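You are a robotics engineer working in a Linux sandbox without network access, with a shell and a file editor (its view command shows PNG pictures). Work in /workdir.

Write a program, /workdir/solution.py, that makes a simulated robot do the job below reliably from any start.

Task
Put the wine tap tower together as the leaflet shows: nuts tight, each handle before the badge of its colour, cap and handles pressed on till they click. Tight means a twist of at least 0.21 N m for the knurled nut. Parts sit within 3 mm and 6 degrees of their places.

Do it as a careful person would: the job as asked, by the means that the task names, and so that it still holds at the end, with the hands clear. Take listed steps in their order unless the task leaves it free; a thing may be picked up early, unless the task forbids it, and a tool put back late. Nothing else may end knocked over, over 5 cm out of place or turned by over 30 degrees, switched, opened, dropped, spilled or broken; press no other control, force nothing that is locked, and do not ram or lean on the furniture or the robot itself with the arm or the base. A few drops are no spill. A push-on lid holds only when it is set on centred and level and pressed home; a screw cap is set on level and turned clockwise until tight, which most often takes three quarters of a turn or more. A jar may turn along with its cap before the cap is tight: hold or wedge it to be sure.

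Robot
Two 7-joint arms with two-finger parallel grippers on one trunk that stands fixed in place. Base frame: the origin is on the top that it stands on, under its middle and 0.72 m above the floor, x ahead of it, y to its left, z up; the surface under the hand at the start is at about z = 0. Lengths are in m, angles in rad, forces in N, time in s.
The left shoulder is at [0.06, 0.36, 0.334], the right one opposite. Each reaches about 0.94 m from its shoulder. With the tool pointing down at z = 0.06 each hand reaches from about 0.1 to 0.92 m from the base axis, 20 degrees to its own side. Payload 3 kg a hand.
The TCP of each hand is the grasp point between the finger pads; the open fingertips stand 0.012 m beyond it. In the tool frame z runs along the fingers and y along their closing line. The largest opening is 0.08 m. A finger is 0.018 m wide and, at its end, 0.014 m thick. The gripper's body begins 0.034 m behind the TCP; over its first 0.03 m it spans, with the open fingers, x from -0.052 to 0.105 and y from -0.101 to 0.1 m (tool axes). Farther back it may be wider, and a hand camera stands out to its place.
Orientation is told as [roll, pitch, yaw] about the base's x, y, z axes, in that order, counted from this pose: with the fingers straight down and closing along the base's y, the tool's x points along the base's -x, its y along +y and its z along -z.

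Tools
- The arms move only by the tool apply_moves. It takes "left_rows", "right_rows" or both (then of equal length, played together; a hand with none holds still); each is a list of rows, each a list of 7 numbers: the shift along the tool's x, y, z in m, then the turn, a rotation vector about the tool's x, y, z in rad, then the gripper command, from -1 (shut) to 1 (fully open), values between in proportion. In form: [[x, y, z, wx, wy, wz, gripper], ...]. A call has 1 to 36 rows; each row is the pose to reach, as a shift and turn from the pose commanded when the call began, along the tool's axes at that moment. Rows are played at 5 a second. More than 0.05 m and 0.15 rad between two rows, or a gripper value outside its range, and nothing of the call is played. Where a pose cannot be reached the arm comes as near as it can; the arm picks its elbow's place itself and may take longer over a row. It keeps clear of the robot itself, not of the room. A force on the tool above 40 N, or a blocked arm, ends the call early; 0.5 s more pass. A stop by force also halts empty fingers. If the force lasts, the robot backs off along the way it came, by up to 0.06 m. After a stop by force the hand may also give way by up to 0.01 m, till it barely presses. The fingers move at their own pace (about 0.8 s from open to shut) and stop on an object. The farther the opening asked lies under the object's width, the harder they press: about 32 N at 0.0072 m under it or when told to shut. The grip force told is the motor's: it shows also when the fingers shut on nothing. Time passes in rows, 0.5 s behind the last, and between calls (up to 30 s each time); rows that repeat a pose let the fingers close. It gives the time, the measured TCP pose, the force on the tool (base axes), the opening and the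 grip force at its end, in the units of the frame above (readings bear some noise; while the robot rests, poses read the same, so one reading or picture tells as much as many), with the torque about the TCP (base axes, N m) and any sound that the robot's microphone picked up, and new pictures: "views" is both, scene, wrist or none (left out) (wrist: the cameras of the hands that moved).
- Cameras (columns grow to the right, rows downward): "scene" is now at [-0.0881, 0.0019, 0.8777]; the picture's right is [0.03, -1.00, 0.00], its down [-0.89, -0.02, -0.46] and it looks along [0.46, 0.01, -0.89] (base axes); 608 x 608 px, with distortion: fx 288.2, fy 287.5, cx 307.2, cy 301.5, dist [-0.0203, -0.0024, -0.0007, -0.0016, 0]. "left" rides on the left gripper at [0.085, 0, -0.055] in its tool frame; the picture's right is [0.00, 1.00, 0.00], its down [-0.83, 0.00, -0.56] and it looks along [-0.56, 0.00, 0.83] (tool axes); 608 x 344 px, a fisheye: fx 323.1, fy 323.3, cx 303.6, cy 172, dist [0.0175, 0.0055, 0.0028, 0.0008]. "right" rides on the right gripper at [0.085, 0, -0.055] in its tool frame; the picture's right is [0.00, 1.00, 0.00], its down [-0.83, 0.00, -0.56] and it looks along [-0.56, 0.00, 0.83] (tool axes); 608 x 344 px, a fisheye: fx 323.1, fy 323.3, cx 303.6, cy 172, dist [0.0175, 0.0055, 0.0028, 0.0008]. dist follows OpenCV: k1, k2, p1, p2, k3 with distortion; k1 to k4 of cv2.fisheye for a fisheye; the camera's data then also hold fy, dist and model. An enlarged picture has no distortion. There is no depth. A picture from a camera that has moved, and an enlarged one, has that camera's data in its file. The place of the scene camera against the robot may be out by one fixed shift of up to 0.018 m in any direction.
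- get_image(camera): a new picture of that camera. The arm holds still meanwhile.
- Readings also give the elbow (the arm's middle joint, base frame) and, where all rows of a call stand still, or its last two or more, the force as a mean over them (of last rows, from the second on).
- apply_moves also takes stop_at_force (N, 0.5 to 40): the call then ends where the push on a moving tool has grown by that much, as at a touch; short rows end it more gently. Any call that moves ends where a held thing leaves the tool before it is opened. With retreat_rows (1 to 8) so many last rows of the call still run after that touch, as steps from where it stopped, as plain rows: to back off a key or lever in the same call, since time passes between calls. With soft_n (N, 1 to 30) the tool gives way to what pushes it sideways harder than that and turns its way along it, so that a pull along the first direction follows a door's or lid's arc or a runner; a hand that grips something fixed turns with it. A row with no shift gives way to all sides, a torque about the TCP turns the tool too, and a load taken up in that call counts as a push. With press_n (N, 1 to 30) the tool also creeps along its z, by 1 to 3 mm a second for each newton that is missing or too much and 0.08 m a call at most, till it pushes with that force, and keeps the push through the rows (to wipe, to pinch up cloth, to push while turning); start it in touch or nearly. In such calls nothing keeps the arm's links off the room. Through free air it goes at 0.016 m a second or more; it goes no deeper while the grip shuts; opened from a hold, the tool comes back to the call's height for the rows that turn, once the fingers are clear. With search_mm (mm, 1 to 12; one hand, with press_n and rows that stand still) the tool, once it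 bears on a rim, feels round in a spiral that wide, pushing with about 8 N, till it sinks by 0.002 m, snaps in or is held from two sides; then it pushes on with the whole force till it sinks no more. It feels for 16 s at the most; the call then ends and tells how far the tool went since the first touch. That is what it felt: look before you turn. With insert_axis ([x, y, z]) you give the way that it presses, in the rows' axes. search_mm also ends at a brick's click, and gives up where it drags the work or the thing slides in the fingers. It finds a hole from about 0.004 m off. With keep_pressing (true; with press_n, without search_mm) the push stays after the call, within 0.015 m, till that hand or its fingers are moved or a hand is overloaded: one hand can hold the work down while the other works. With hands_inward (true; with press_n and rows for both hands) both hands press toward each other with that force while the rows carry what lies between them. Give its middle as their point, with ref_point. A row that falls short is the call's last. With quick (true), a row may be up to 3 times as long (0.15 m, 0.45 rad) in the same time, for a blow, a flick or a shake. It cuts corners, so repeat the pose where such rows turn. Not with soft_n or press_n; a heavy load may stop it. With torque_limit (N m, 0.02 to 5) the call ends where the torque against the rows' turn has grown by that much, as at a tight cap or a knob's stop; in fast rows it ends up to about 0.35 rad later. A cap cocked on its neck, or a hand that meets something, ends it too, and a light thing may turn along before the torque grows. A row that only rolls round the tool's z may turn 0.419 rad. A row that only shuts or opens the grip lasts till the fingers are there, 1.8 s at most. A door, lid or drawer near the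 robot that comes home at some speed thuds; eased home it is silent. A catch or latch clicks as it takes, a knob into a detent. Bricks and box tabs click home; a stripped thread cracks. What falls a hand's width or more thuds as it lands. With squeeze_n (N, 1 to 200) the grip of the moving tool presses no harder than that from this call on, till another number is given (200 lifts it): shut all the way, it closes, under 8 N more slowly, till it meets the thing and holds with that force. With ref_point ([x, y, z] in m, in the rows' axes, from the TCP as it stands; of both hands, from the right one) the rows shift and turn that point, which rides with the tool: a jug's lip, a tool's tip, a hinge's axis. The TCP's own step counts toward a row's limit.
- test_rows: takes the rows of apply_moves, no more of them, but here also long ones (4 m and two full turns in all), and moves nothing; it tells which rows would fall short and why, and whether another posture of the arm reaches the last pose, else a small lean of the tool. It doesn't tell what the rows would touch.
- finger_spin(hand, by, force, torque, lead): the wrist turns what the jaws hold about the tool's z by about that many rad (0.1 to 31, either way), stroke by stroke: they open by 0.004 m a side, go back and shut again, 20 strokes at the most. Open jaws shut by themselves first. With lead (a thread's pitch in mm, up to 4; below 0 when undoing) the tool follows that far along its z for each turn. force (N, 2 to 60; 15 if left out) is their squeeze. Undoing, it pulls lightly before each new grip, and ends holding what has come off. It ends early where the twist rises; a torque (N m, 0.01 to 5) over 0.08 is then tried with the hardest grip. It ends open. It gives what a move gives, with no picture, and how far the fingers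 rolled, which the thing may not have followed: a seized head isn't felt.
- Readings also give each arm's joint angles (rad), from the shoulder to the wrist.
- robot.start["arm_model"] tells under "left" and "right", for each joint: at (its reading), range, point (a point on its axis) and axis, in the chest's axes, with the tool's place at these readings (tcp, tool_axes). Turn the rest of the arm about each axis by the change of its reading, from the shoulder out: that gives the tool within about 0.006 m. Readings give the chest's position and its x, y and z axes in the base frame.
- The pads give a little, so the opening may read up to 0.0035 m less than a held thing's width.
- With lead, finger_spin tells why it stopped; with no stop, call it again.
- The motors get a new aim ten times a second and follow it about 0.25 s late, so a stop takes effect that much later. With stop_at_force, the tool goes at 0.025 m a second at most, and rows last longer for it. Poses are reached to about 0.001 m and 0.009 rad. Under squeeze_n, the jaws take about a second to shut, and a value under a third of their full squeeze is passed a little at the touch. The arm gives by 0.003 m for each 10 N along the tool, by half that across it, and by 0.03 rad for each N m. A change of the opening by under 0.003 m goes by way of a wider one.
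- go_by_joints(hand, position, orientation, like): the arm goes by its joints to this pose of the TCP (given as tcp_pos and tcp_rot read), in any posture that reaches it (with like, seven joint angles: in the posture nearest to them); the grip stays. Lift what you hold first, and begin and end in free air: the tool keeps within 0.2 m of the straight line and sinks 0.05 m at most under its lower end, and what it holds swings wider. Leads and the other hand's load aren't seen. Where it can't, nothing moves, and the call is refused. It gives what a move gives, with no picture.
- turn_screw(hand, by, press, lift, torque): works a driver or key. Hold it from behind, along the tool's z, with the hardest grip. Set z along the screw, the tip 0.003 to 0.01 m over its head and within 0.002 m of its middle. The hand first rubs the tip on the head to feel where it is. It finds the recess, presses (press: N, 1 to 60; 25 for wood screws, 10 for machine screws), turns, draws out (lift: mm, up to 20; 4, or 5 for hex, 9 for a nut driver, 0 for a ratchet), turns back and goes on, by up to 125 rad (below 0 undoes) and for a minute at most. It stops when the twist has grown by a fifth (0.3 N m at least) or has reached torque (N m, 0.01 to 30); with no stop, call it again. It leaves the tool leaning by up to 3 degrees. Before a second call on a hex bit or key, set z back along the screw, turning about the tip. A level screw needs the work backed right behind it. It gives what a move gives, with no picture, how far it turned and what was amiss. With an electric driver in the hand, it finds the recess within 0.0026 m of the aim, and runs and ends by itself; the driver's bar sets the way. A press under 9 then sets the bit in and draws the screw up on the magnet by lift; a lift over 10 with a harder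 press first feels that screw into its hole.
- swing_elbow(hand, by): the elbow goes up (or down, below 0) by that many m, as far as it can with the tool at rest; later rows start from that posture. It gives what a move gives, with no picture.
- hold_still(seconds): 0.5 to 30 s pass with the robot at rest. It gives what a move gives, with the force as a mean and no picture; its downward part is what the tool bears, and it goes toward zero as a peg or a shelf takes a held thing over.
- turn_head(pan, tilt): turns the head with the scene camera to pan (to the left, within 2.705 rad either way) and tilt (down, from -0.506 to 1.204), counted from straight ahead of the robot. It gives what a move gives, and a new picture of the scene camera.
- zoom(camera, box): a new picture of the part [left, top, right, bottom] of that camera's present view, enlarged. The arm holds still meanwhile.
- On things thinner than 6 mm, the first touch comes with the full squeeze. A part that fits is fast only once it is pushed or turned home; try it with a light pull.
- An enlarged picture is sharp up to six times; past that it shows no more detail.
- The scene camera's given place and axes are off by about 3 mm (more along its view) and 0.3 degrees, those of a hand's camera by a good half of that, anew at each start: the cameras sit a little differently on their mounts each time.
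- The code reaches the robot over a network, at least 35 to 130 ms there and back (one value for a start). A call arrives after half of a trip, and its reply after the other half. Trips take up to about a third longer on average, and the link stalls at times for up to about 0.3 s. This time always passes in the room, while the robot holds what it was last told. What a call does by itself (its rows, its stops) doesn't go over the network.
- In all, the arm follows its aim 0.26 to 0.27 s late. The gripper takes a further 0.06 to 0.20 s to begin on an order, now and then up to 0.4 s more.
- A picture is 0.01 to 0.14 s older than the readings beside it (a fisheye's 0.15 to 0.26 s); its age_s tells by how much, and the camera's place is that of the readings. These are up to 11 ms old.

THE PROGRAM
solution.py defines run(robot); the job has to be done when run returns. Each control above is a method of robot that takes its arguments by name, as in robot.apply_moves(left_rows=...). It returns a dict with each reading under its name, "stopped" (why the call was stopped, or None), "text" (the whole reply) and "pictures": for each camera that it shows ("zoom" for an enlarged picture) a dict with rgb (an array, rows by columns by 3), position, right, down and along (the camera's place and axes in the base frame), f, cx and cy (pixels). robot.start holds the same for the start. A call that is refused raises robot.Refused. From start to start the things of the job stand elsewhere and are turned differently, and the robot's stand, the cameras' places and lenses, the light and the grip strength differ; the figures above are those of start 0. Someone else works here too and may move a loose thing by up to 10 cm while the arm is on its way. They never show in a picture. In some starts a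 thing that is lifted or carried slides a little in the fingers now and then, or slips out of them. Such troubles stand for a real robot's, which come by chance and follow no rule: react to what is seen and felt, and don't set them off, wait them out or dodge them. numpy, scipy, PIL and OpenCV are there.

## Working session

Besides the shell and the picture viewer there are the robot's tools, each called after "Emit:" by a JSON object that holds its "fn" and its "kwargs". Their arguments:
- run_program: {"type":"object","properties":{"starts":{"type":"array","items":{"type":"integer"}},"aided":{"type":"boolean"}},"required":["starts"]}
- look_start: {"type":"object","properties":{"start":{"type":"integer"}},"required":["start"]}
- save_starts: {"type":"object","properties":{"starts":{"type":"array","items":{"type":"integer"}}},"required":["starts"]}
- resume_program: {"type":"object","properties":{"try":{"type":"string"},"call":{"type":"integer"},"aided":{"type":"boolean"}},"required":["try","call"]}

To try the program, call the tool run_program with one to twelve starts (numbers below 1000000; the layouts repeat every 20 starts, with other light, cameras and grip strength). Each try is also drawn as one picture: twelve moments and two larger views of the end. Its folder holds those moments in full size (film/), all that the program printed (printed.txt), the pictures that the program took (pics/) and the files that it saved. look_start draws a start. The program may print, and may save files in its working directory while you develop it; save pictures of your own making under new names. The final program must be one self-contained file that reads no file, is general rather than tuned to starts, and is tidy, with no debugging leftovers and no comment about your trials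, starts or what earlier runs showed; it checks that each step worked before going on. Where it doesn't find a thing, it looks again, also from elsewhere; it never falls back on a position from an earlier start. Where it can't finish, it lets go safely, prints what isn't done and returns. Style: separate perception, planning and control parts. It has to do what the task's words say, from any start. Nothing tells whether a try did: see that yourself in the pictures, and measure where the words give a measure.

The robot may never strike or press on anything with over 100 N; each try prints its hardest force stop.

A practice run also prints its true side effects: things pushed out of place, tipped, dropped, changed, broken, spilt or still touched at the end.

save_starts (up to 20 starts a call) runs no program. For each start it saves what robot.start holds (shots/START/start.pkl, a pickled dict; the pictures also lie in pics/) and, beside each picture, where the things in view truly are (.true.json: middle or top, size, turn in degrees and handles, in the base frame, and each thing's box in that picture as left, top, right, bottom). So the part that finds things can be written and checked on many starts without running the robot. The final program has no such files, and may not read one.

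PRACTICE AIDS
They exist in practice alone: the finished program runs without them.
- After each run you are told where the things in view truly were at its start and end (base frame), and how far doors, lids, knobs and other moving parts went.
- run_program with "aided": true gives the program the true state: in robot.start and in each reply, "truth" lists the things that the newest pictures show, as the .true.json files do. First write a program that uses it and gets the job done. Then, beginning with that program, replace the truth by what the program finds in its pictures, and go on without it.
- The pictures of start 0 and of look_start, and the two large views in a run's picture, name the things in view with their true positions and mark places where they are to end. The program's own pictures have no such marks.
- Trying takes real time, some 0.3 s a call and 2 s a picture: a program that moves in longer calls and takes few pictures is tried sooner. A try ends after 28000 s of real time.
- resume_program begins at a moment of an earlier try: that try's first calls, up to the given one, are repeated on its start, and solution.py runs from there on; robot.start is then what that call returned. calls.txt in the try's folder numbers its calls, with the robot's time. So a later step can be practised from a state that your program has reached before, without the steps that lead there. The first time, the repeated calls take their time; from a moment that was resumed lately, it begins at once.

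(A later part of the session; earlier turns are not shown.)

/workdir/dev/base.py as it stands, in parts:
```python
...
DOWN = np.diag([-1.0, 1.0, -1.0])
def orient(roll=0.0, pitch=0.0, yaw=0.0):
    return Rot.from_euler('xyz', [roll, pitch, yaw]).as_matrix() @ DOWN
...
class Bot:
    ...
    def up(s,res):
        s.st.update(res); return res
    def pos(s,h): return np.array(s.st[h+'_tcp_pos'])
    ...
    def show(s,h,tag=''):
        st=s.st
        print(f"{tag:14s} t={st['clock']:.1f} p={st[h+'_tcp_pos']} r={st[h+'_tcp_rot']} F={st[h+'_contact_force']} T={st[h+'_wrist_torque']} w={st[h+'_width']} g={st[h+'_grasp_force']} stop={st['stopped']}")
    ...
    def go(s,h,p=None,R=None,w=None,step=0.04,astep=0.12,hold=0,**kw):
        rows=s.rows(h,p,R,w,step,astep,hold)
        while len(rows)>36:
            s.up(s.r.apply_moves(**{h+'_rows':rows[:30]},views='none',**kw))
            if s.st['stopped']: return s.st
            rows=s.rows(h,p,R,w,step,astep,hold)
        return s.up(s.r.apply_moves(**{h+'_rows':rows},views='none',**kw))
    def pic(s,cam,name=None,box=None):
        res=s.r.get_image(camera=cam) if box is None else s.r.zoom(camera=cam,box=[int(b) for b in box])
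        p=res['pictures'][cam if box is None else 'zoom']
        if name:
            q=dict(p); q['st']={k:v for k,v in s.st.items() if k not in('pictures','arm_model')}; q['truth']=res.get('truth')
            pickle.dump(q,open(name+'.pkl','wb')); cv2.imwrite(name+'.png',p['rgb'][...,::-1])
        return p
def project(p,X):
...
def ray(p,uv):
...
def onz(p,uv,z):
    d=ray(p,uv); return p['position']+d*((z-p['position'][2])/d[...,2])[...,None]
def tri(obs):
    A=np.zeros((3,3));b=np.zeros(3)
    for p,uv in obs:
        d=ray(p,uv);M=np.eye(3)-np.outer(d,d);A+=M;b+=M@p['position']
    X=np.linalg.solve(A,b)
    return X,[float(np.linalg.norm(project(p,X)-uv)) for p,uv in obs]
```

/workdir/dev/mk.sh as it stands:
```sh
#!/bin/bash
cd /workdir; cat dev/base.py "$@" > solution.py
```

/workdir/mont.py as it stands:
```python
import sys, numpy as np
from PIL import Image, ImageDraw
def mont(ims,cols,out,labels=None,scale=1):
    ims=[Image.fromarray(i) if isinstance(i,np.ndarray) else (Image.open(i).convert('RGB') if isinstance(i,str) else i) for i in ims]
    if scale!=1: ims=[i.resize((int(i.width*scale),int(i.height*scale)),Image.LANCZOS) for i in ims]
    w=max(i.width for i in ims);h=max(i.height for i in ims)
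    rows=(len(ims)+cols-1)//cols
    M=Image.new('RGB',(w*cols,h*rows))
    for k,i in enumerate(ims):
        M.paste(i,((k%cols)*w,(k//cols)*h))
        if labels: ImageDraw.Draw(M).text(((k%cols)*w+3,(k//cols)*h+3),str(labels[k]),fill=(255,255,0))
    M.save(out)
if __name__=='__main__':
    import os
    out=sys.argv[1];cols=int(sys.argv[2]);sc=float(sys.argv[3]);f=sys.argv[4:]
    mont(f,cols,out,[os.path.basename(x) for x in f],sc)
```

View /tmp/m.png

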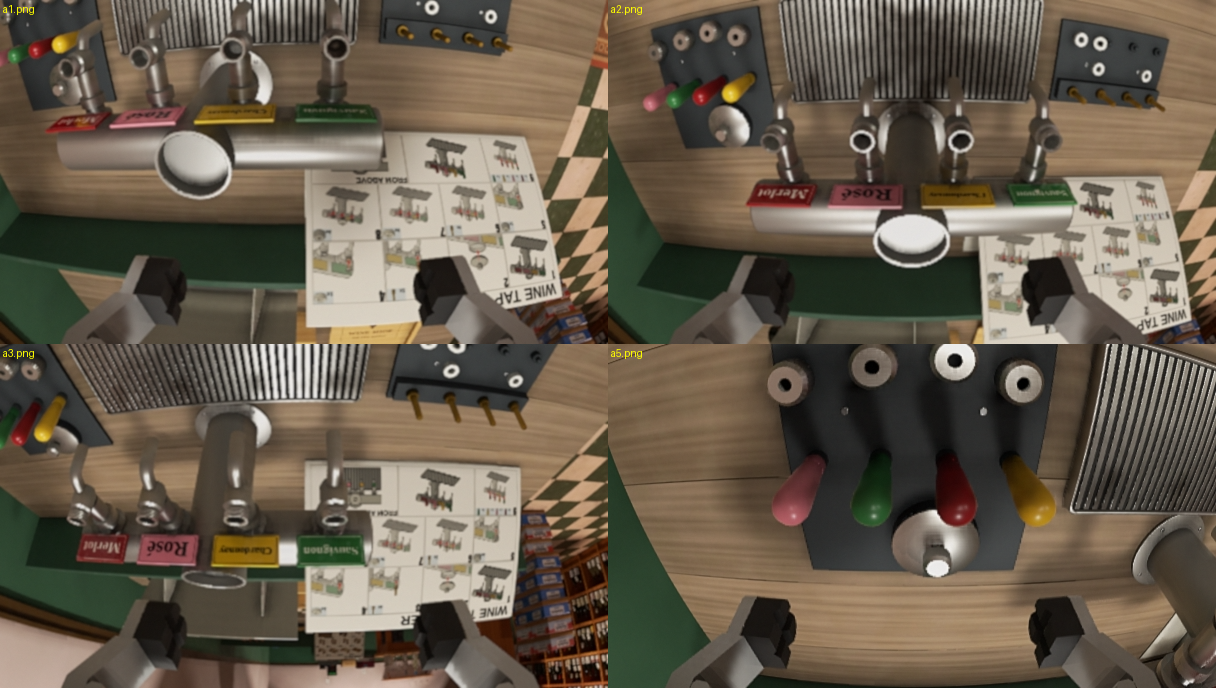

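View /workdir/runs/003_start5/a6.png

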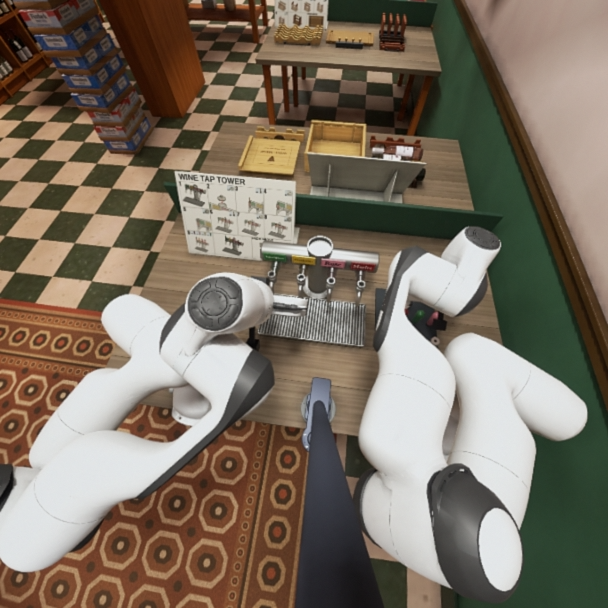

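```bash
cd /workdir; cat > dev/kin.py <<'EOF'
import numpy as np
from scipy.spatial.transform import Rotation as Rot
def axrot(a,t):
    K=np.array([[0,-a[2],a[1]],[a[2],0,-a[0]],[-a[1],a[0],0]])
    return np.eye(3)+np.sin(t)*K+(1-np.cos(t))*K@K
class Kin:
    def __init__(s,m,chest=(0,0,0.334)):
        s.at=np.array(m['at']);s.rng=np.array(m['range']);s.pt=np.array(m['point'])+chest
        s.ax=np.array(m['axis']);s.ax/=np.linalg.norm(s.ax,axis=1)[:,None]
        s.tcp=np.array(m['tcp'])+chest;s.R=np.array(m['tool_axes']).T
    def fk(s,q):
        R=np.eye(3);t=np.zeros(3);P=[];A=[]
        for i in range(7):
            P.append(R@s.pt[i]+t);A.append(R@s.ax[i])
            r=axrot(s.ax[i],q[i]-s.at[i]); t=t+R@(s.pt[i]-r@s.pt[i]); R=R@r
        return R@s.tcp+t,R@s.R,np.array(P),np.array(A)
    def ik(s,p,R,q0,it=80,margin=0.0):
        q=np.array(q0,float)
        for _ in range(it):
            x,Rx,P,A=s.fk(q)
            e=np.r_[p-x,0.3*Rot.from_matrix(R@Rx.T).as_rotvec()]
            if np.linalg.norm(e)<1e-5: break
            J=np.vstack([np.cross(A,x-P).T,0.3*A.T])
            free=np.ones(7,bool)
            for _ in range(3):
                Jf=J*free
                dq=Jf.T@np.linalg.solve(Jf@Jf.T+1e-4*np.eye(6),e)
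                bad=((q<=s.rng[:,0]+margin+1e-9)&(dq<0))|((q>=s.rng[:,1]-margin-1e-9)&(dq>0))
                if not bad.any():break
                free&=~bad
            q=np.clip(q+dq*min(1,0.3/(abs(dq).max()+1e-9)),s.rng[:,0]+margin,s.rng[:,1]-margin)
        return q,np.linalg.norm(e)
EOF
python3 - <<'EOF'
import sys; sys.path.insert(0,'dev')
from base import *; from kin import *
np.set_printoptions(precision=4,suppress=True,linewidth=200)
L=lambda n:pickle.load(open(f'runs/003_start5/{n}.pkl','rb'))
a1,a2,a3,a5=L('a1'),L('a2'),L('a3'),L('a5')
print(tri([(a1,(337,47)),(a2,(1043-608,141)),(a3,(335,520-344))]))
print(tri([(a1,(236,48)),(a2,(960-608,141)),(a3,(237,520-344))]))
print(tri([(a1,(144,56)),(a2,(864-608,140)),(a3,(151,519-344))]))
print(tri([(a1,(72,66)),(a2,(778-608,139)),(a3,(84,518-344))]))
print('cap',tri([(a1,(193,165)),(a2,(911-608,241)),(a3,(214,579-344))]))
print('badge',tri([(a1,(337,114)),(a2,(1043-608,194)),(a3,(332,550-344))]))
d=pickle.load(open('shots/5/start.pkl','rb'))
for h in('left','right'):
    k=Kin(d['arm_model'][h]); st=a5['st']
    x,R,P,A=k.fk(st[h+'_joint angles']); print(x,st[h+'_tcp_pos']);print(P)
    print(np.linalg.norm(np.diff(P,axis=0),axis=1))
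    print(k.fk(np.zeros(7)))
EOF
```

```text
(array([0.3344, 0.1772, 0.1999]), [3.048991944792878, 4.9563369657679095, 3.2631739095357677])
(array([0.3331, 0.092 , 0.2024]), [1.9922149370362943, 1.437043415574447, 0.5413183656735782])
(array([0.333 , 0.0055, 0.2018]), [0.4631923295506136, 0.8648400384426825, 0.6589675550586113])
(array([ 0.3315, -0.078 ,  0.2021]), [1.8620187203404004, 1.4229359524860035, 1.8636159378420099])
cap (array([0.4335, 0.0468, 0.2294]), [0.21766883861838002, 0.37960057972220906, 0.20214187018116062])
badge (array([0.3917, 0.1814, 0.2087]), [1.138597973440155, 1.2665598426652611, 0.6093472080078233])
[0.1811 0.1541 0.3215] [0.181, 0.1542, 0.3214]
[[ 0.06    0.36    0.334 ]
 [ 0.06    0.36    0.334 ]
 [-0.2172  0.5036  0.2845]
 [-0.254   0.45    0.3353]
 [ 0.0184  0.2008  0.4695]
 [ 0.0184  0.2008  0.4695]
 [ 0.1343  0.1541  0.4098]]
[0.     0.3161 0.0825 0.3928 0.     0.1385]
(array([-0.028,  0.36 ,  1.241]), array([[ 1.    , -0.0001,  0.    ],
       [ 0.0001,  1.    ,  0.0001],
       [-0.    , -0.0001,  1.    ]]), array([[ 0.06  ,  0.36  ,  0.334 ],
       [ 0.06  ,  0.36  ,  0.334 ],
       [ 0.06  ,  0.36  ,  0.6501],
       [ 0.1425,  0.36  ,  0.65  ],
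       [ 0.06  ,  0.36  ,  1.034 ],
       [ 0.06  ,  0.36  ,  1.034 ],
       [-0.028 ,  0.36  ,  1.141 ]]), array([[ 0.    ,  0.    , -1.    ],
       [-0.0001,  1.    ,  0.    ],
       [-0.    ,  0.    , -1.    ],
       [-0.0001,  1.    , -0.0001],
       [ 0.    , -0.0001, -1.    ],
       [-0.0001,  1.    , -0.0001],
       [-0.    , -0.0001, -1.    ]]))
[ 0.3003 -0.2701  0.1908] [0.3004, -0.2702, 0.1908]
[[ 0.06   -0.36    0.334 ]
 [ 0.06   -0.36    0.334 ]
 [-0.2051 -0.2039  0.4063]
 [-0.1602 -0.1418  0.4369]
 [ 0.2198 -0.2329  0.3975]
 [ 0.2198 -0.2329  0.3975]
 [ 0.3001 -0.2698  0.2908]]
[0.     0.316  0.0825 0.3927 0.     0.1386]
(array([-0.0279, -0.36  ,  1.241 ]), array([[ 1.    ,  0.    ,  0.0002],
       [-0.    ,  1.    , -0.0001],
       [-0.0002,  0.0001,  1.    ]]), array([[ 0.06  , -0.36  ,  0.334 ],
       [ 0.06  , -0.36  ,  0.334 ],
       [ 0.06  , -0.36  ,  0.65  ],
       [ 0.1425, -0.36  ,  0.65  ],
       [ 0.0601, -0.36  ,  1.034 ],
       [ 0.0601, -0.36  ,  1.034 ],
       [-0.0279, -0.36  ,  1.141 ]]), array([[ 0.    ,  0.    ,  1.    ],
       [-0.    ,  1.    ,  0.    ],
       [ 0.    , -0.    ,  1.    ],
       [-0.    ,  1.    ,  0.    ],
       [ 0.0001, -0.0001,  1.    ],
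       [-0.    ,  1.    ,  0.0001],
       [ 0.0002, -0.0001,  1.    ]]))
```

```bash
cd /workdir; python3 - <<'EOF'
import sys; sys.path.insert(0,'dev')
from base import *; from kin import *
np.set_printoptions(precision=2,suppress=True,linewidth=200)
d=pickle.load(open('shots/5/start.pkl','rb'))
rng=np.random.default_rng(0)
def sols(h,p,R,n=150):
    k=Kin(d['arm_model'][h]);out=[]
    for _ in range(n):
        q,e=k.ik(np.array(p),R,rng.uniform(k.rng[:,0],k.rng[:,1]),margin=0.05)
        if e<1e-4: out.append((q,k.fk(q)[2]))
    return out
for h,p in [('left',(0.264,0.34,0.02)),('left',(0.264,0.34,0.15)),('left',(0.344,0.34,0.06)),('right',(0.24,-0.35,0.03)),('right',(0.24,-0.35,0.13)),('left',(0.24,-0.35,0.03))]:
    S=sols(h,p,orient(),100)
    print(h,p,len(S))
    S.sort(key=lambda s:-s[1][3][2])
    for q,P in S[::max(1,len(S)//8)]: print('   ',q,'E',P[3],'W',P[4])
EOF
```

```text
left (0.264, 0.34, 0.02) 54
    [ 0.74  0.29 -0.24  2.9   2.13  0.08 -1.62] E [0.2  0.26 0.61] W [0.27 0.25 0.23]
    [-0.89  0.32  0.52  2.94 -2.02  0.17  1.64] E [0.2  0.46 0.61] W [0.27 0.43 0.23]
    [ 0.01  0.33 -0.07  2.76 -2.75 -0.06 -3.58] E [0.24 0.36 0.61] W [0.34 0.38 0.23]
    [ 0.02  0.33 -0.06  2.75 -2.8  -0.06 -3.51] E [0.24 0.36 0.61] W [0.35 0.37 0.23]
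    [ 1.78 -0.45 -2.26  2.98 -1.94  0.37  1.44] E [0.16 0.53 0.6 ] W [0.25 0.43 0.23]
    [ 1.57  0.46 -0.9   2.98  1.94  0.38 -1.24] E [0.12 0.17 0.59] W [0.24 0.26 0.23]
    [-1.56 -0.46  2.24  2.99  1.94  0.38 -1.23] E [0.12 0.17 0.59] W [0.23 0.26 0.23]
    [-1.55 -0.47  2.23  2.99  1.94  0.39 -1.23] E [0.12 0.17 0.59] W [0.23 0.26 0.23]
    [-1.4   0.47  0.91  2.99 -1.94  0.39  1.42] E [0.16 0.53 0.59] W [0.25 0.43 0.23]
left (0.264, 0.34, 0.15) 6
    [ 1.05 -0.21 -0.83  2.8   2.81 -0.51 -2.61] E [0.11 0.4  0.65] W [0.34 0.3  0.36]
    [ 1.05 -0.21 -0.83  2.8   2.81 -0.51 -2.61] E [0.11 0.4  0.65] W [0.34 0.3  0.36]
    [-0.86 -0.22  0.83  2.8  -2.81 -0.51 -3.48] E [0.1  0.31 0.65] W [0.35 0.37 0.36]
    [ 1.07 -0.22 -0.84  2.8   2.8  -0.51 -2.6 ] E [0.11 0.4  0.65] W [0.34 0.29 0.36]
    [ 1.14 -0.24 -0.89  2.81  2.76 -0.52 -2.54] E [0.11 0.41 0.65] W [0.34 0.29 0.36]
    [ 1.21 -0.27 -0.94  2.82  2.7  -0.53 -2.47] E [0.11 0.42 0.65] W [0.33 0.29 0.36]
left (0.344, 0.34, 0.06) 54
    [-1.1   0.12  0.91  2.99 -0.88  0.12  0.69] E [0.16 0.41 0.64] W [0.28 0.4  0.27]
    [-1.75 -0.17  2.11  2.97  1.03  0.17 -0.65] E [0.15 0.28 0.64] W [0.27 0.29 0.27]
    [ 0.3   0.33 -0.32  2.53 -2.81 -0.32 -3.46] E [0.24 0.33 0.61] W [0.43 0.37 0.27]
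    [ 0.38  0.34 -0.43  2.54 -2.69 -0.32 -3.6 ] E [0.23 0.33 0.61] W [0.42 0.38 0.27]
    [-0.77  0.5   1.06  2.67  2.   -0.47 -1.81] E [0.24 0.44 0.59] W [0.36 0.25 0.27]
    [ 1.86  0.71 -1.34  2.9   1.52  0.69 -0.91] E [0.07 0.13 0.56] W [0.29 0.27 0.27]
    [-1.07 -1.46  1.83  2.92  1.8   1.41 -0.85] E [-0.02  0.04  0.35] W [0.29 0.27 0.27]
    [-1.02 -1.63  1.86  2.93  1.87  1.57 -0.81] E [-0.04  0.05  0.29] W [0.28 0.28 0.27]
    [ 2.13  1.67 -1.27  2.93  1.88  1.6  -0.8 ] E [-0.04  0.05  0.28] W [0.28 0.28 0.27]
right (0.24, -0.35, 0.03) 58
    [ 2.41 -0.23 -2.8   2.97 -2.17  0.09  1.77] E [ 0.19 -0.44  0.62] W [ 0.26 -0.44  0.24]
    [-0.77  0.23  0.36  2.98 -2.16  0.1   1.75] E [ 0.19 -0.44  0.62] W [ 0.26 -0.44  0.24]
    [-0.84  0.24  0.43  2.99 -2.14  0.12  1.71] E [ 0.18 -0.45  0.62] W [ 0.25 -0.44  0.24]
    [-2.19 -0.24  2.72  2.99  2.14  0.12 -1.6 ] E [ 0.17 -0.26  0.62] W [ 0.24 -0.26  0.24]
    [ 2.3  -0.24 -2.71  2.99 -2.14  0.12  1.71] E [ 0.18 -0.45  0.62] W [ 0.25 -0.44  0.24]
    [ 0.95  0.24 -0.43  2.99  2.14  0.12 -1.6 ] E [ 0.17 -0.26  0.62] W [ 0.24 -0.26  0.24]
    [ 0.95  0.24 -0.43  2.99  2.14  0.12 -1.6 ] E [ 0.17 -0.26  0.62] W [ 0.24 -0.26  0.24]
    [ 0.43  0.24 -0.03  2.91  2.39  0.01 -1.99] E [ 0.2  -0.3   0.62] W [ 0.28 -0.27  0.24]
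    [-0.05  0.27 -0.06  2.83 -2.8  -0.04 -3.58] E [ 0.22 -0.37  0.62] W [ 0.32 -0.39  0.24]
right (0.24, -0.35, 0.13) 12
    [-2.19  0.19  2.39  2.88  2.81 -0.42 -2.64] E [ 0.1  -0.39  0.66] W [ 0.32 -0.31  0.34]
    [ 0.95 -0.19 -0.75  2.88  2.81 -0.42 -2.64] E [ 0.1  -0.39  0.66] W [ 0.32 -0.31  0.34]
    [-0.84 -0.19  0.75  2.88 -2.81 -0.42 -3.54] E [ 0.1  -0.32  0.66] W [ 0.32 -0.38  0.34]
    [-0.84 -0.19  0.75  2.88 -2.81 -0.42 -3.54] E [ 0.1  -0.32  0.66] W [ 0.32 -0.38  0.34]
    [-0.84 -0.2   0.76  2.88 -2.81 -0.42 -3.54] E [ 0.1  -0.32  0.66] W [ 0.32 -0.38  0.34]
    [-0.86 -0.2   0.77  2.89 -2.8  -0.42 -3.56] E [ 0.1  -0.32  0.66] W [ 0.32 -0.39  0.34]
    [-2.1   0.22  2.32  2.89  2.75 -0.43 -2.55] E [ 0.11 -0.4   0.65] W [ 0.31 -0.3   0.34]
    [-2.03  0.24  2.27  2.9   2.7  -0.44 -2.48] E [ 0.11 -0.41  0.65] W [ 0.31 -0.3   0.34]
    [ 1.17 -0.26 -0.91  2.91  2.65 -0.44 -2.42] E [ 0.11 -0.42  0.65] W [ 0.31 -0.29  0.34]
    [-1.93  0.28  2.2   2.91  2.6  -0.45 -2.36] E [ 0.11 -0.42  0.65] W [ 0.3  -0.29  0.34]
    [-1.84  0.33  2.15  2.93  2.51 -0.48 -2.24] E [ 0.11 -0.44  0.65] W [ 0.29 -0.28  0.34]
    [ 1.39 -0.4  -1.05  2.96  2.39 -0.52 -2.08] E [ 0.12 -0.46  0.64] W [ 0.28 -0.27  0.34]
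left (0.24, -0.35, 0.03) 39
    [ 1.41  0.99 -0.12  1.34  0.13  0.82  1.26] E [0.12 0.06 0.44] W [ 0.21 -0.27  0.24]
    [ 1.63  1.04 -0.41  1.33  0.47  0.87  1.09] E [0.08 0.05 0.43] W [ 0.2  -0.27  0.24]
    [ 0.96  1.07  0.5   1.32 -0.57  0.9   1.6 ] E [0.21 0.08 0.42] W [ 0.24 -0.26  0.24]
    [ 1.77  1.12 -0.64  1.31  0.72  0.95  0.98] E [0.04 0.04 0.41] W [ 0.19 -0.28  0.24]
    [-2.32 -1.16 -2.41  1.3  -0.83  0.98  1.7 ] E [0.24 0.09 0.4 ] W [ 0.25 -0.26  0.24]
    [ 1.93  1.27 -0.92  1.28  1.04  1.08  0.88] E [0.01 0.04 0.38] W [ 0.18 -0.28  0.24]
    [ 0.58  1.56  1.33  1.26 -1.48  1.34  1.83] E [0.28 0.12 0.32] W [ 0.26 -0.26  0.24]
    [-2.58 -1.68 -1.67  1.26 -1.64  1.44  1.83] E [0.28 0.12 0.29] W [ 0.26 -0.26  0.24]
    [-1.06 -1.68  1.67  1.26  1.64  1.44  0.81] E [-0.02  0.05  0.29] W [ 0.18 -0.29  0.24]
    [ 2.08  1.68 -1.47  1.26  1.64  1.44  0.81] E [-0.02  0.05  0.29] W [ 0.18 -0.29  0.24]
```

```bash
cd /workdir; cat > dev/e2.py <<'EOF'
def zoomat(b,cam,X,half,name):
    p=b.pic(cam); u,v=project(p,X)
    H,W=p['rgb'].shape[:2]; hy=half*H/W
    u=np.clip(u,half,W-half); v=np.clip(v,hy,H-hy)
    return b.pic(cam,name,[u-half,v-hy,u+half,v+hy])
def run(robot):
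    b=Bot(robot)
    b.go('right',[0.55,-0.35,0.45],orient()); b.show('right')
    cam=b.st['pictures']['scene']['position']
    P=np.array([0.40,-0.05,0.45]); v=P-cam; v[1]=0; v/=np.linalg.norm(v)
    z=np.array([0,-1.,0]); y=v; x=np.cross(y,z)
    if x[2]<0: y=-y; x=-x
    R=np.column_stack([x,y,z])
    b.go('left',[0.45,0.1,0.45],orient()); b.show('left')
    rpy=Rot.from_matrix(R@DOWN).as_euler('xyz')
    b.up(robot.go_by_joints(hand='left',position=P.tolist(),orientation=rpy.tolist())); print(b.st['text'])
    zoomat(b,'scene',P-z*0.1,100,'h1')
    R2=R@Rot.from_rotvec([0,0,np.pi/2]).as_matrix()
    if R2[2,0]>0: R2=R@Rot.from_rotvec([0,0,-np.pi/2]).as_matrix()
    b.go('left',P,R2); print(b.st['text'])
    zoomat(b,'scene',P-z*0.1,100,'h2')
    b.go('left',P,R2,w=0.02,hold=4); print(b.st['text'])
    zoomat(b,'scene',P-z*0.04,70,'h3')
    b.pic('left','h4')
    b.up(robot.go_by_joints(hand='left',position=[0.333,0.1775,0.40],orientation=[0,0,0],like=[0.5,-0.5,0,2.5,0,1.1,0.5])); print(b.st['text'])
    b.go('left',[0.333,0.1775,0.26],orient(),w=0.08); print(b.st['text'])
    b.pic('left','t1')
    zoomat(b,'left',[0.333,0.1775,0.2],70,'t2')
    b.go('left',[0.36,0.1775,0.28],orient(0,0.5,0),w=0.08); print(b.st['text'])
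    zoomat(b,'left',[0.333,0.1775,0.2],60,'t3')
    b.go('left',[0.4335,0.05,0.30],orient(0,0,0),w=0.08); print(b.st['text'])
    zoomat(b,'left',[0.4335,0.05,0.23],130,'t4')
EOF
dev/mk.sh dev/e2.py
```

```text
(no output)
```

Emit:
{"fn": "run_program", "kwargs": {"starts": [5]}}

```text
start 5: the program crashed; ended at 2 s after 1 calls; force stops 0; side effects: none; picture: runs/004_start5/film.png
truly, at the start (base frame, m): brass lever middle [0.344, 0.448, 0.038], turned -90.0 degrees; nylon washer middle [0.307, 0.436, 0.012], turned -120.0 degrees; brass lever middle [0.344, 0.396, 0.038], turned -90.0 degrees; nylon washer middle [0.307, 0.337, 0.012], turned -97.0 degrees; brass lever middle [0.344, 0.344, 0.038], turned -90.0 degrees; nylon washer middle [0.266, 0.329, 0.016], turned -87.0 degrees; brass lever middle [0.344, 0.292, 0.038], turned -90.0 degrees; nylon washer middle [0.264, 0.292, 0.02], turned -90.0 degrees; knurled nut middle [0.257, -0.196, 0.019], turned -89.0 degrees; green handle middle [0.324, -0.296, 0.048], turned -90.0 degrees; knurled nut middle [0.244, -0.244, 0.019], turned -90.0 degrees; yellow handle middle [0.324, -0.192, 0.048], turned -90.0 degrees; knurled nut middle [0.249, -0.297, 0.019], turned -94.0 degrees; pink handle middle [0.324, -0.348, 0.048], turned -90.0 degrees; knurled nut middle [0.257, -0.358, 0.019], turned -84.0 degrees; red handle middle [0.324, -0.244, 0.048], turned -90.0 degrees
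truly, at the end (base frame, m): brass lever middle [0.344, 0.448, 0.038], turned -90.0 degrees; nylon washer middle [0.307, 0.436, 0.012], turned -120.0 degrees; brass lever middle [0.344, 0.396, 0.038], turned -90.0 degrees; nylon washer middle [0.307, 0.337, 0.012], turned -97.0 degrees; brass lever middle [0.344, 0.344, 0.038], turned -90.0 degrees; nylon washer middle [0.266, 0.329, 0.016], turned -87.0 degrees; brass lever middle [0.344, 0.292, 0.038], turned -90.0 degrees; nylon washer middle [0.264, 0.292, 0.02], turned -90.0 degrees; knurled nut middle [0.257, -0.196, 0.019], turned -89.0 degrees; green handle middle [0.324, -0.296, 0.048], turned -90.0 degrees; knurled nut middle [0.244, -0.244, 0.019], turned -90.0 degrees; yellow handle middle [0.324, -0.192, 0.048], turned -90.0 degrees; knurled nut middle [0.249, -0.297, 0.019], turned -94.0 degrees; pink handle middle [0.324, -0.348, 0.048], turned -90.0 degrees; knurled nut middle [0.257, -0.358, 0.019], turned -84.0 degrees; red handle middle [0.324, -0.244, 0.048], turned -90.0 degrees
               t=1.9 p=[0.5511, -0.3497, 0.4486] r=[0.002, 0.0, 0.0] F=[0.0, 1.3, -0.6] T=[-0.01, -0.04, 0.05] w=0.0802 g=0.1 stop=None
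Traceback (most recent call last):
  File "solution.py", line 90, in run
    cam=b.st['pictures']['scene']['position']
        ~~~~~~~~~~~~~~~~^^^^^^^^^
KeyError: 'scene'
```

```bash
cd /workdir; sed -i "s/cam=b.st\['pictures'\]/cam=robot.start['pictures']/" dev/e2.py; dev/mk.sh dev/e2.py
```

```text
(no output)
```

Emit:
{"fn": "run_program", "kwargs": {"starts": [5], "aided": true}}

```text
start 5: the program ran to its end; ended at 23 s after 23 calls; force stops 0; side effects: none; picture: runs/005_start5/film.png
truly, at the start (base frame, m): brass lever middle [0.344, 0.448, 0.038], turned -90.0 degrees; nylon washer middle [0.307, 0.436, 0.012], turned -120.0 degrees; brass lever middle [0.344, 0.396, 0.038], turned -90.0 degrees; nylon washer middle [0.307, 0.337, 0.012], turned -97.0 degrees; brass lever middle [0.344, 0.344, 0.038], turned -90.0 degrees; nylon washer middle [0.266, 0.329, 0.016], turned -87.0 degrees; brass lever middle [0.344, 0.292, 0.038], turned -90.0 degrees; nylon washer middle [0.264, 0.292, 0.02], turned -90.0 degrees; knurled nut middle [0.257, -0.196, 0.019], turned -89.0 degrees; green handle middle [0.324, -0.296, 0.048], turned -90.0 degrees; knurled nut middle [0.244, -0.244, 0.019], turned -90.0 degrees; yellow handle middle [0.324, -0.192, 0.048], turned -90.0 degrees; knurled nut middle [0.249, -0.297, 0.019], turned -94.0 degrees; pink handle middle [0.324, -0.348, 0.048], turned -90.0 degrees; knurled nut middle [0.257, -0.358, 0.019], turned -84.0 degrees; red handle middle [0.324, -0.244, 0.048], turned -90.0 degrees
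truly, at the end (base frame, m): brass lever middle [0.344, 0.448, 0.038], turned -90.0 degrees; nylon washer middle [0.307, 0.436, 0.012], turned -120.0 degrees; brass lever middle [0.344, 0.396, 0.038], turned -90.0 degrees; nylon washer middle [0.307, 0.337, 0.012], turned -97.0 degrees; brass lever middle [0.344, 0.344, 0.038], turned -90.0 degrees; nylon washer middle [0.266, 0.329, 0.016], turned -87.0 degrees; brass lever middle [0.344, 0.292, 0.038], turned -90.0 degrees; nylon washer middle [0.264, 0.292, 0.02], turned -90.0 degrees; knurled nut middle [0.257, -0.196, 0.019], turned -89.0 degrees; green handle middle [0.324, -0.296, 0.048], turned -90.0 degrees; knurled nut middle [0.244, -0.244, 0.019], turned -90.0 degrees; yellow handle middle [0.324, -0.192, 0.048], turned -90.0 degrees; knurled nut middle [0.249, -0.297, 0.019], turned -94.0 degrees; pink handle middle [0.324, -0.348, 0.048], turned -90.0 degrees; knurled nut middle [0.257, -0.358, 0.019], turned -84.0 degrees; red handle middle [0.324, -0.244, 0.048], turned -90.0 degrees
[0.0, 0.0, 1.0]]
head pan, tilt: [0.131, 1.089]
clock: 19.1
left_tcp_pos: [0.3305, 0.1786, 0.2585]
left_tcp_rot: [0.002, 0.005, 0.002]
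left_contact_force: [0.1, 0.3, -0.4]
left_wrist_torque: [0.0, -0.01, 0.02]
left_width: 0.0796
left_grasp_force: 0.1
left_joint angles: [0.56, -0.611, 0.031, 2.852, 0.024, 0.904, 0.572]
left_elbow: [-0.0403, 0.4198, 0.6382]
right_tcp_pos: [0.5509, -0.3496, 0.4479]
right_tcp_rot: [0.0, 0.0, 0.0]
right_contact_force: [0.8, -0.4, -0.3]
right_wrist_torque: [0.0, 0.01, 0.02]
right_width: 0.0802
right_grasp_force: 0.0
right_joint angles: [0.07, -0.223, -0.044, 2.019, -0.01, 1.346, 0.03]
right_elbow: [0.0695, -0.3642, 0.6594]
left joints allow a turn about the tool's z of: [5.061, -2.269]
chest position: [-0.0002, 0.0001, 0.334]
chest axes: [[1.0, 0.0, 0.0], [0.0, 1.0, 0.0], [0.0, 0.0, 1.0]]
head pan, tilt: [0.131, 1.089]
clock: 21.1
left_tcp_pos: [0.3623, 0.1768, 0.2814]
left_tcp_rot: [-0.005, 0.494, -0.007]
left_contact_force: [-0.1, 0.3, -0.5]
left_wrist_torque: [0.02, -0.01, -0.05]
left_width: 0.0796
left_grasp_force: 0.0
left_joint angles: [0.567, -0.253, -0.126, 2.447, 0.182, 1.396, 0.374]
left_elbow: [0.0656, 0.3671, 0.6592]
right_tcp_pos: [0.5509, -0.3497, 0.448]
right_tcp_rot: [0.0, 0.0, 0.0]
right_contact_force: [-0.2, -0.4, -0.3]
right_wrist_torque: [0.01, 0.0, 0.01]
right_width: 0.0802
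right_grasp_force: 0.0
right_joint angles: [0.07, -0.223, -0.044, 2.019, -0.01, 1.346, 0.03]
right_elbow: [0.0695, -0.3642, 0.6594]
left joints allow a turn about the tool's z of: [5.061, -1.745]
chest position: [-0.0002, 0.0001, 0.334]
chest axes: [[1.0, -0.0001, 0.0], [0.0001, 1.0, 0.0], [0.0, 0.0, 1.0]]
head pan, tilt: [0.131, 1.089]
clock: 23.1
left_tcp_pos: [0.4341, 0.051, 0.2997]
left_tcp_rot: [0.002, 0.0, 0.002]
left_contact_force: [0.0, -0.1, 0.1]
left_wrist_torque: [-0.03, -0.02, 0.04]
left_width: 0.0796
left_grasp_force: 0.1
left_joint angles: [0.625, -0.147, 0.065, 2.327, 0.01, 0.965, 0.686]
left_elbow: [0.0851, 0.3352, 0.6591]
right_tcp_pos: [0.5509, -0.3496, 0.448]
right_tcp_rot: [0.0, 0.0, 0.0]
right_contact_force: [-0.5, 0.6, -1.1]
right_wrist_torque: [0.01, -0.01, 0.02]
right_width: 0.0802
right_grasp_force: 0.0
right_joint angles: [0.07, -0.223, -0.044, 2.019, -0.01, 1.346, 0.03]
right_elbow: [0.0695, -0.3642, 0.6594]
left joints allow a turn about the tool's z of: [4.363, -1.396]
chest position: [-0.0002, 0.0001, 0.334]
chest axes: [[1.0, -0.0001, 0.0], [0.0001, 1.0, 0.0], [0.0, 0.0, 1.0]]
head pan, tilt: [0.131, 1.089]
```

```bash
cd /workdir; head -60 runs/005_start5/printed.txt | grep -v right_; python3 mont.py /tmp/m.png 3 1 runs/005_start5/h[123].png;  python3 mont.py /tmp/m2.png 2 1 runs/005_start5/t[1234].png runs/005_start5/h4.png
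```

```text
               t=1.7 p=[0.551, -0.3496, 0.4481] r=[0.002, 0.002, 0.0] F=[-0.2, -0.9, 1.0] T=[-0.01, 0.0, -0.02] w=0.0802 g=0.0 stop=None
               t=3.5 p=[0.4485, 0.1015, 0.4505] r=[0.001, -0.002, 0.0] F=[0.0, -0.4, -0.1] T=[0.01, 0.0, -0.02] w=0.08 g=0.0 stop=None
clock: 6.8
left_tcp_pos: [0.4004, -0.0503, 0.4501]
left_tcp_rot: [1.573, 0.851, -3.141]
left_contact_force: [0.7, 0.4, 0.1]
left_wrist_torque: [0.03, -0.01, 0.0]
left_width: 0.08
left_grasp_force: 0.0
left_joint angles: [1.333, -0.396, -0.621, 2.482, 1.892, 0.852, 1.496]
left_elbow: [0.0901, 0.4315, 0.6514]
chest position: [-0.0002, 0.0001, 0.334]
chest axes: [[1.0, 0.0, 0.0], [0.0, 1.0, 0.0], [0.0, 0.0, 1.0]]
head pan, tilt: [0.131, 1.089]
clock: 11.0
left_tcp_pos: [0.4002, -0.0499, 0.4497]
left_tcp_rot: [1.569, -0.719, -3.14]
left_contact_force: [0.1, -0.1, -0.6]
left_wrist_torque: [-0.02, -0.02, 0.04]
left_width: 0.08
left_grasp_force: 0.0
left_joint angles: [2.347, -1.375, -1.148, 2.241, 2.194, -0.201, 2.093]
left_elbow: [0.3271, 0.5241, 0.4272]
left joints allow a turn about the tool's z of: [6.283, -0.698]
chest position: [-0.0002, 0.0001, 0.334]
chest axes: [[1.0, 0.0, 0.0001], [0.0, 1.0, 0.0001], [-0.0001, -0.0001, 1.0]]
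head pan, tilt: [0.131, 1.089]
clock: 13.1
left_tcp_pos: [0.3994, -0.0497, 0.4502]
left_tcp_rot: [1.571, -0.719, -3.14]
left_contact_force: [1.1, -0.1, 0.2]
left_mean force: [0.22, 0.01, -0.3]
left_wrist_torque: [-0.01, 0.0, -0.01]
left_width: 0.0199
left_grasp_force: 0.1
left_joint angles: [2.346, -1.374, -1.148, 2.241, 2.197, -0.199, 2.093]
left_elbow: [0.3266, 0.5211, 0.4276]
```

View /tmp/m.png

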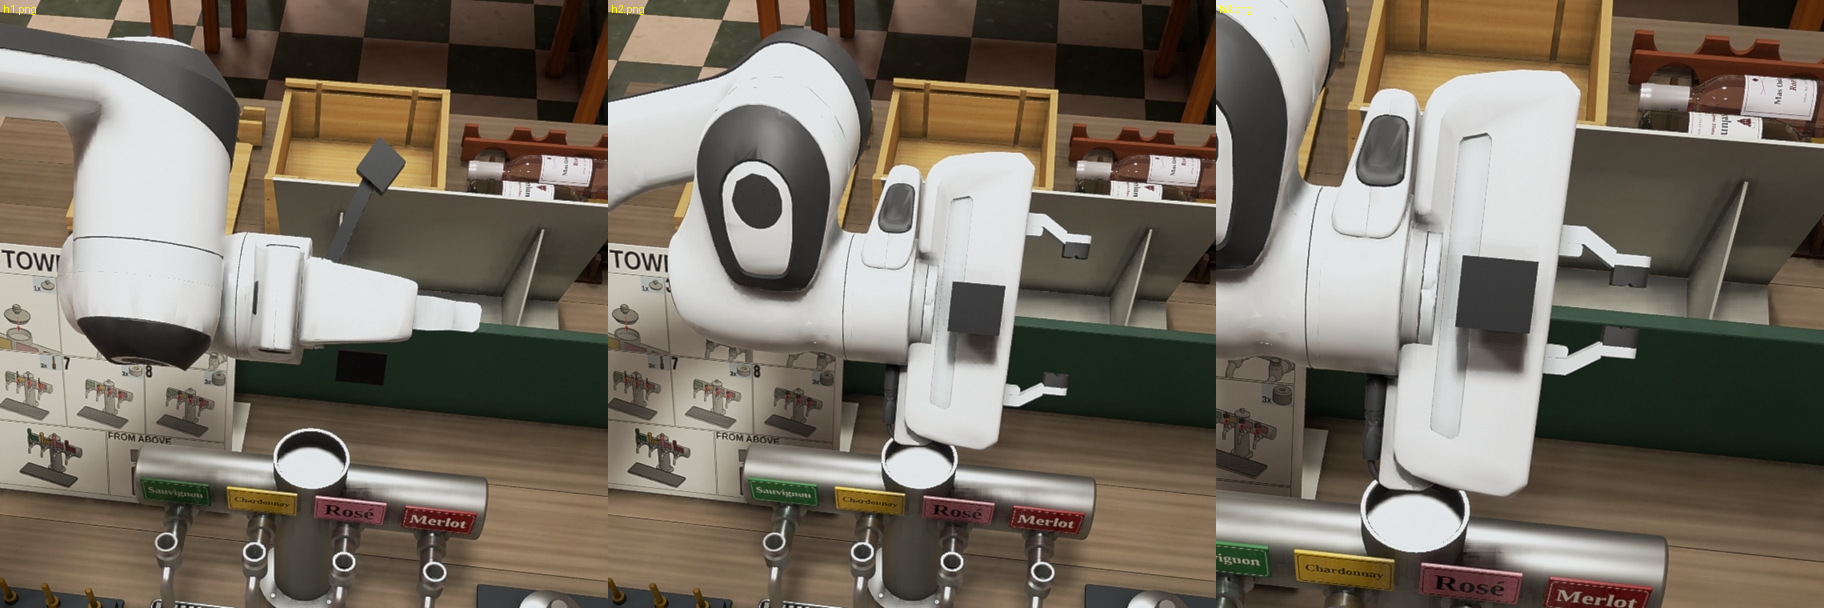

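View /tmp/m2.png

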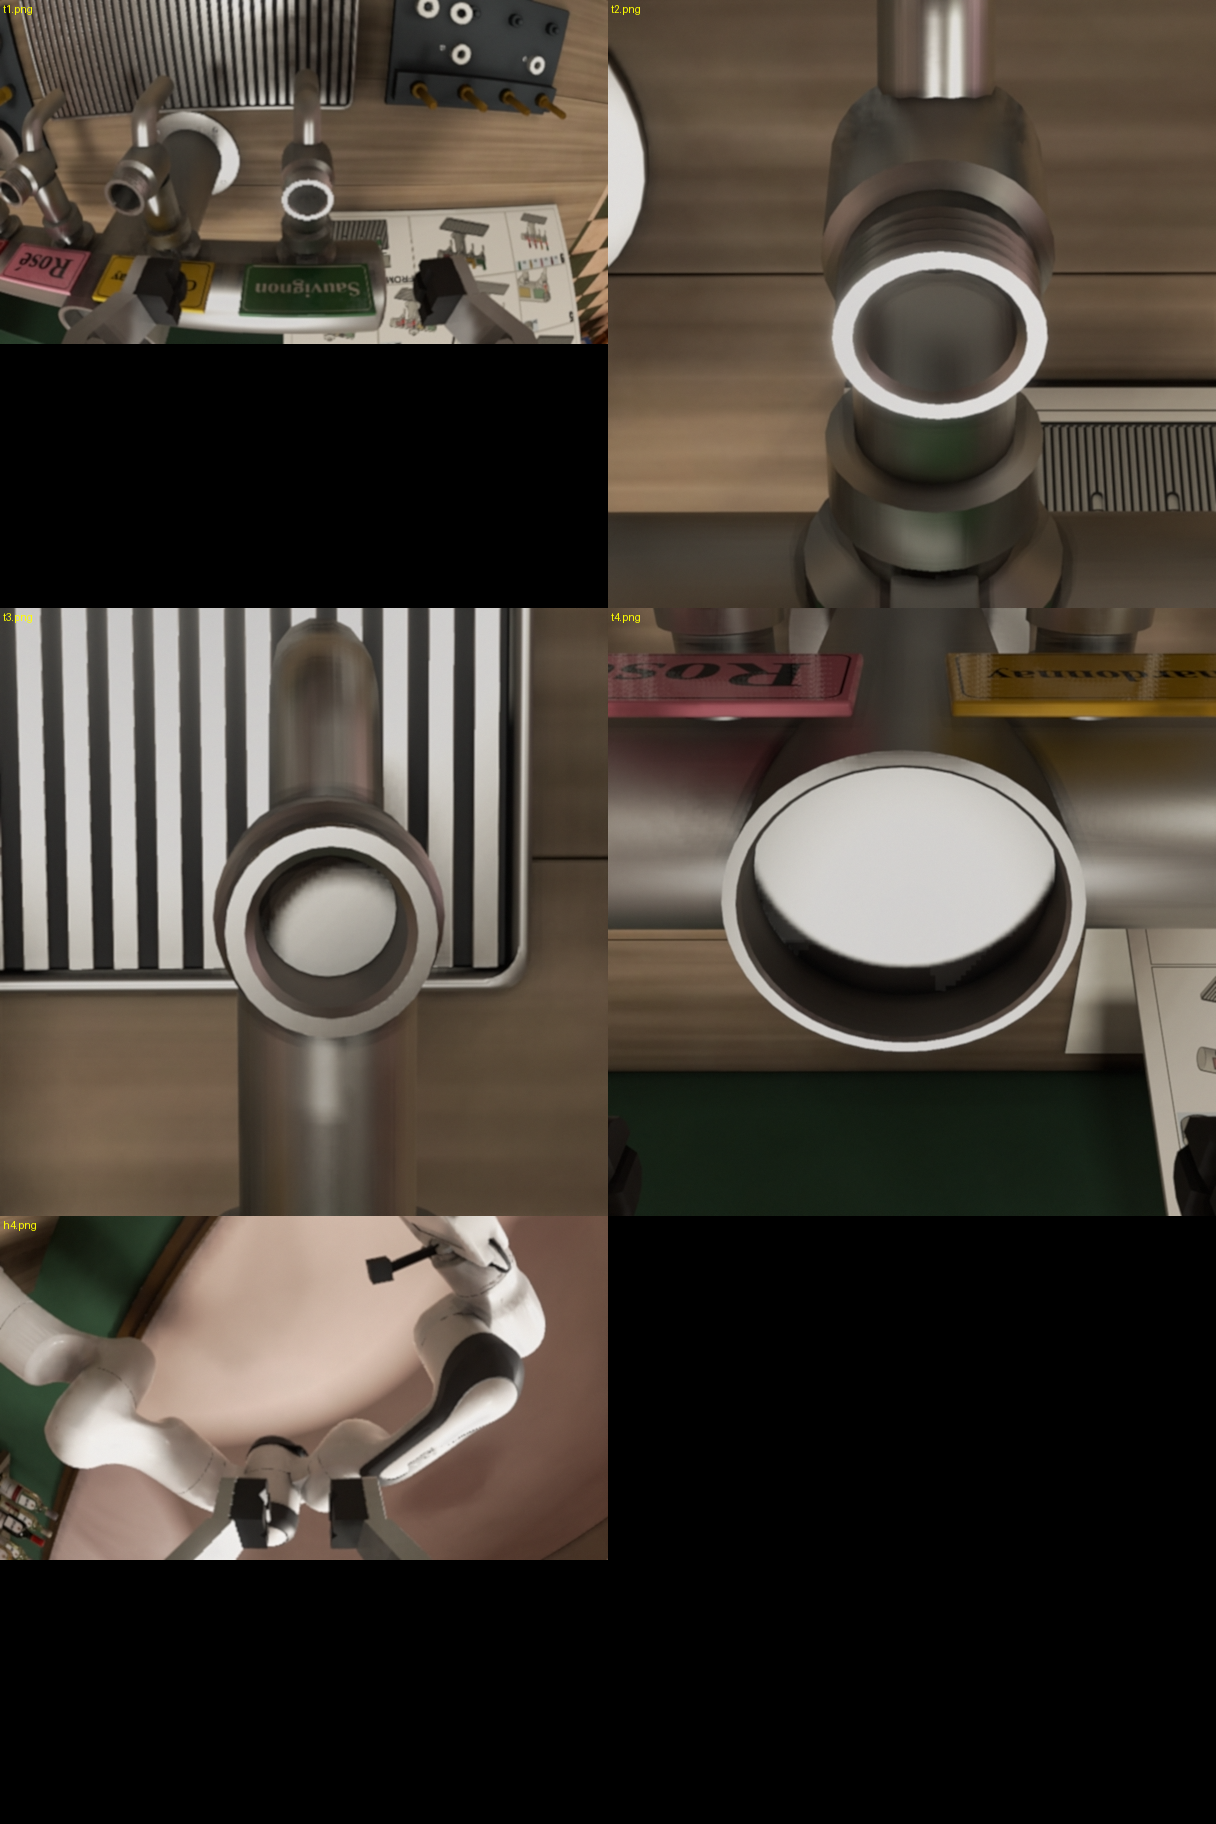

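```bash
cd /workdir; python3 - <<'EOF'
import sys; sys.path.insert(0,'dev')
from base import *
np.set_printoptions(precision=4,suppress=True,linewidth=200)
L=lambda n:pickle.load(open(f'runs/005_start5/{n}.pkl','rb'))
h=L('h1'); P=np.array(h['st']['left_tcp_pos']);R=orient(*h['st']['left_tcp_rot'])
def onplane(p,uv,P,n):
    d=ray(p,np.array(uv,float)); return p['position']+d*((P-p['position'])@n/(d@n))
for nm,uv,y in [('tip',(481,317),1),('tipA',(478,304),1),('tipB',(478,331),1),('palmA',(416,283),2),('palmB',(411,338),2),('backA',(312,258),2),('backB',(305,345),2),('cam1',(405,160),0),('cam2',(383,139),0),('cam3',(383,194),0),('l7a',(228,233),0),('l7b',(222,352),0),('l6a',(185,370),0),('l6',(60,280),0)]:
    sg=np.sign((h['position']-P)@R[:,1])
    X=onplane(h,uv,P+R[:,1]*sg*[0,0.05,0.095][y],R[:,1]); print(nm,R.T@(X-P))
t2,t3,t4=L('t2'),L('t3'),L('t4')
X,e=tri([(t2,(939.5-608,335)),(t3,(330,932-608))]);print(X,e)
for p,pts in[(t2,[(832-608,335),(1047-608,335),(852-608,335),(1027-608,335)]),(t3,[(223,324),(437,324),(243,324),(417,324),(254,324),(407,324)])]:
    print(onz(p,np.array(pts,float),X[2]))
print(onz(t4,np.array([(721-608,902-608),(1086-608,902-608),(737-608,902-608),(1071-608,902-608),(903-608,750-608),(903-608,1051-608)],float),0.23))
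EOF
cat > dev/e3.py <<'EOF'
def q(b,h,tag=''):
    print(tag,b.st[h+'_tcp_pos'],b.st[h+'_tcp_rot'],b.st[h+'_joint angles'],b.st[h+'_elbow'],b.st['stopped'],[l for l in b.st['text'].split('\n') if not l.startswith(('left','right','chest','head','clock'))])
def test(b,h,pts,R=None):
    p0,R0=b.pos(h),b.R(h)
    rows=[[*map(float,R0.T@(np.array(p)-p0)),*map(float,Rot.from_matrix(R0.T@(R0 if R is None else R)).as_rotvec()),1.0] for p in pts]
    print('TEST',pts,b.r.test_rows(**{h+'_rows':rows})['text'])
def run(robot):
    b=Bot(robot)
    b.go('right',[0.55,-0.35,0.45],orient())
    b.go('left',[0.35,0.15,0.38],orient()); q(b,'left')
    test(b,'left',[[0.37,0.32,0.30],[0.37,0.32,0.12],[0.344,0.344,0.10],[0.344,0.344,0.06],[0.30,0.344,0.09],[0.264,0.344,0.06],[0.264,0.344,0.02]])
    test(b,'left',[[0.24,0.12,0.35],[0.22,0.12,0.10],[0.25,0.3,0.08],[0.264,0.344,0.06],[0.264,0.344,0.02]])
    for p in [[0.38,0.25,0.33],[0.38,0.33,0.30],[0.38,0.33,0.2],[0.36,0.34,0.14],[0.344,0.344,0.11],[0.344,0.448,0.11],[0.344,0.344,0.10],[0.31,0.344,0.10],[0.28,0.344,0.09],[0.264,0.344,0.06]]:
        b.go('left',p,orient()); q(b,'left',str(p))
    b.pic('scene','s1')
    b.pic('left','s2')
EOF
dev/mk.sh dev/e3.py
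```

```text
tip [0.0061 0.05   0.0233]
tipA [0.014  0.05   0.0199]
tipB [-0.003   0.05    0.0229]
palmA [ 0.0218  0.095  -0.0262]
palmB [-0.0107  0.095  -0.0245]
backA [ 0.0307  0.095  -0.0926]
backB [-0.021   0.095  -0.0918]
cam1 [ 0.1036  0.     -0.04  ]
cam2 [ 0.1153  0.     -0.057 ]
cam3 [ 0.0815  0.     -0.0524]
l7a [ 0.0478  0.     -0.1618]
l7b [-0.0354  0.     -0.1609]
l6a [-0.0513  0.     -0.1892]
l6 [ 0.0054  0.     -0.2888]
[0.3343 0.1799 0.2038] [1.2613518943034714, 1.4627531254623047]
[[0.3343 0.1687 0.2038]
 [0.3343 0.1909 0.2038]
 [0.3343 0.1707 0.2038]
 [0.3343 0.1889 0.2038]]
[[0.3342 0.1689 0.2038]
 [0.3344 0.1912 0.2038]
 [0.3343 0.171  0.2038]
 [0.3343 0.1891 0.2038]
 [0.3343 0.1722 0.2038]
 [0.3343 0.1881 0.2038]]
[[0.4307 0.0091 0.23  ]
 [0.4307 0.0864 0.23  ]
 [0.4307 0.0125 0.23  ]
 [0.4307 0.0833 0.23  ]
 [0.3971 0.048  0.23  ]
 [0.4748 0.0472 0.23  ]]
```

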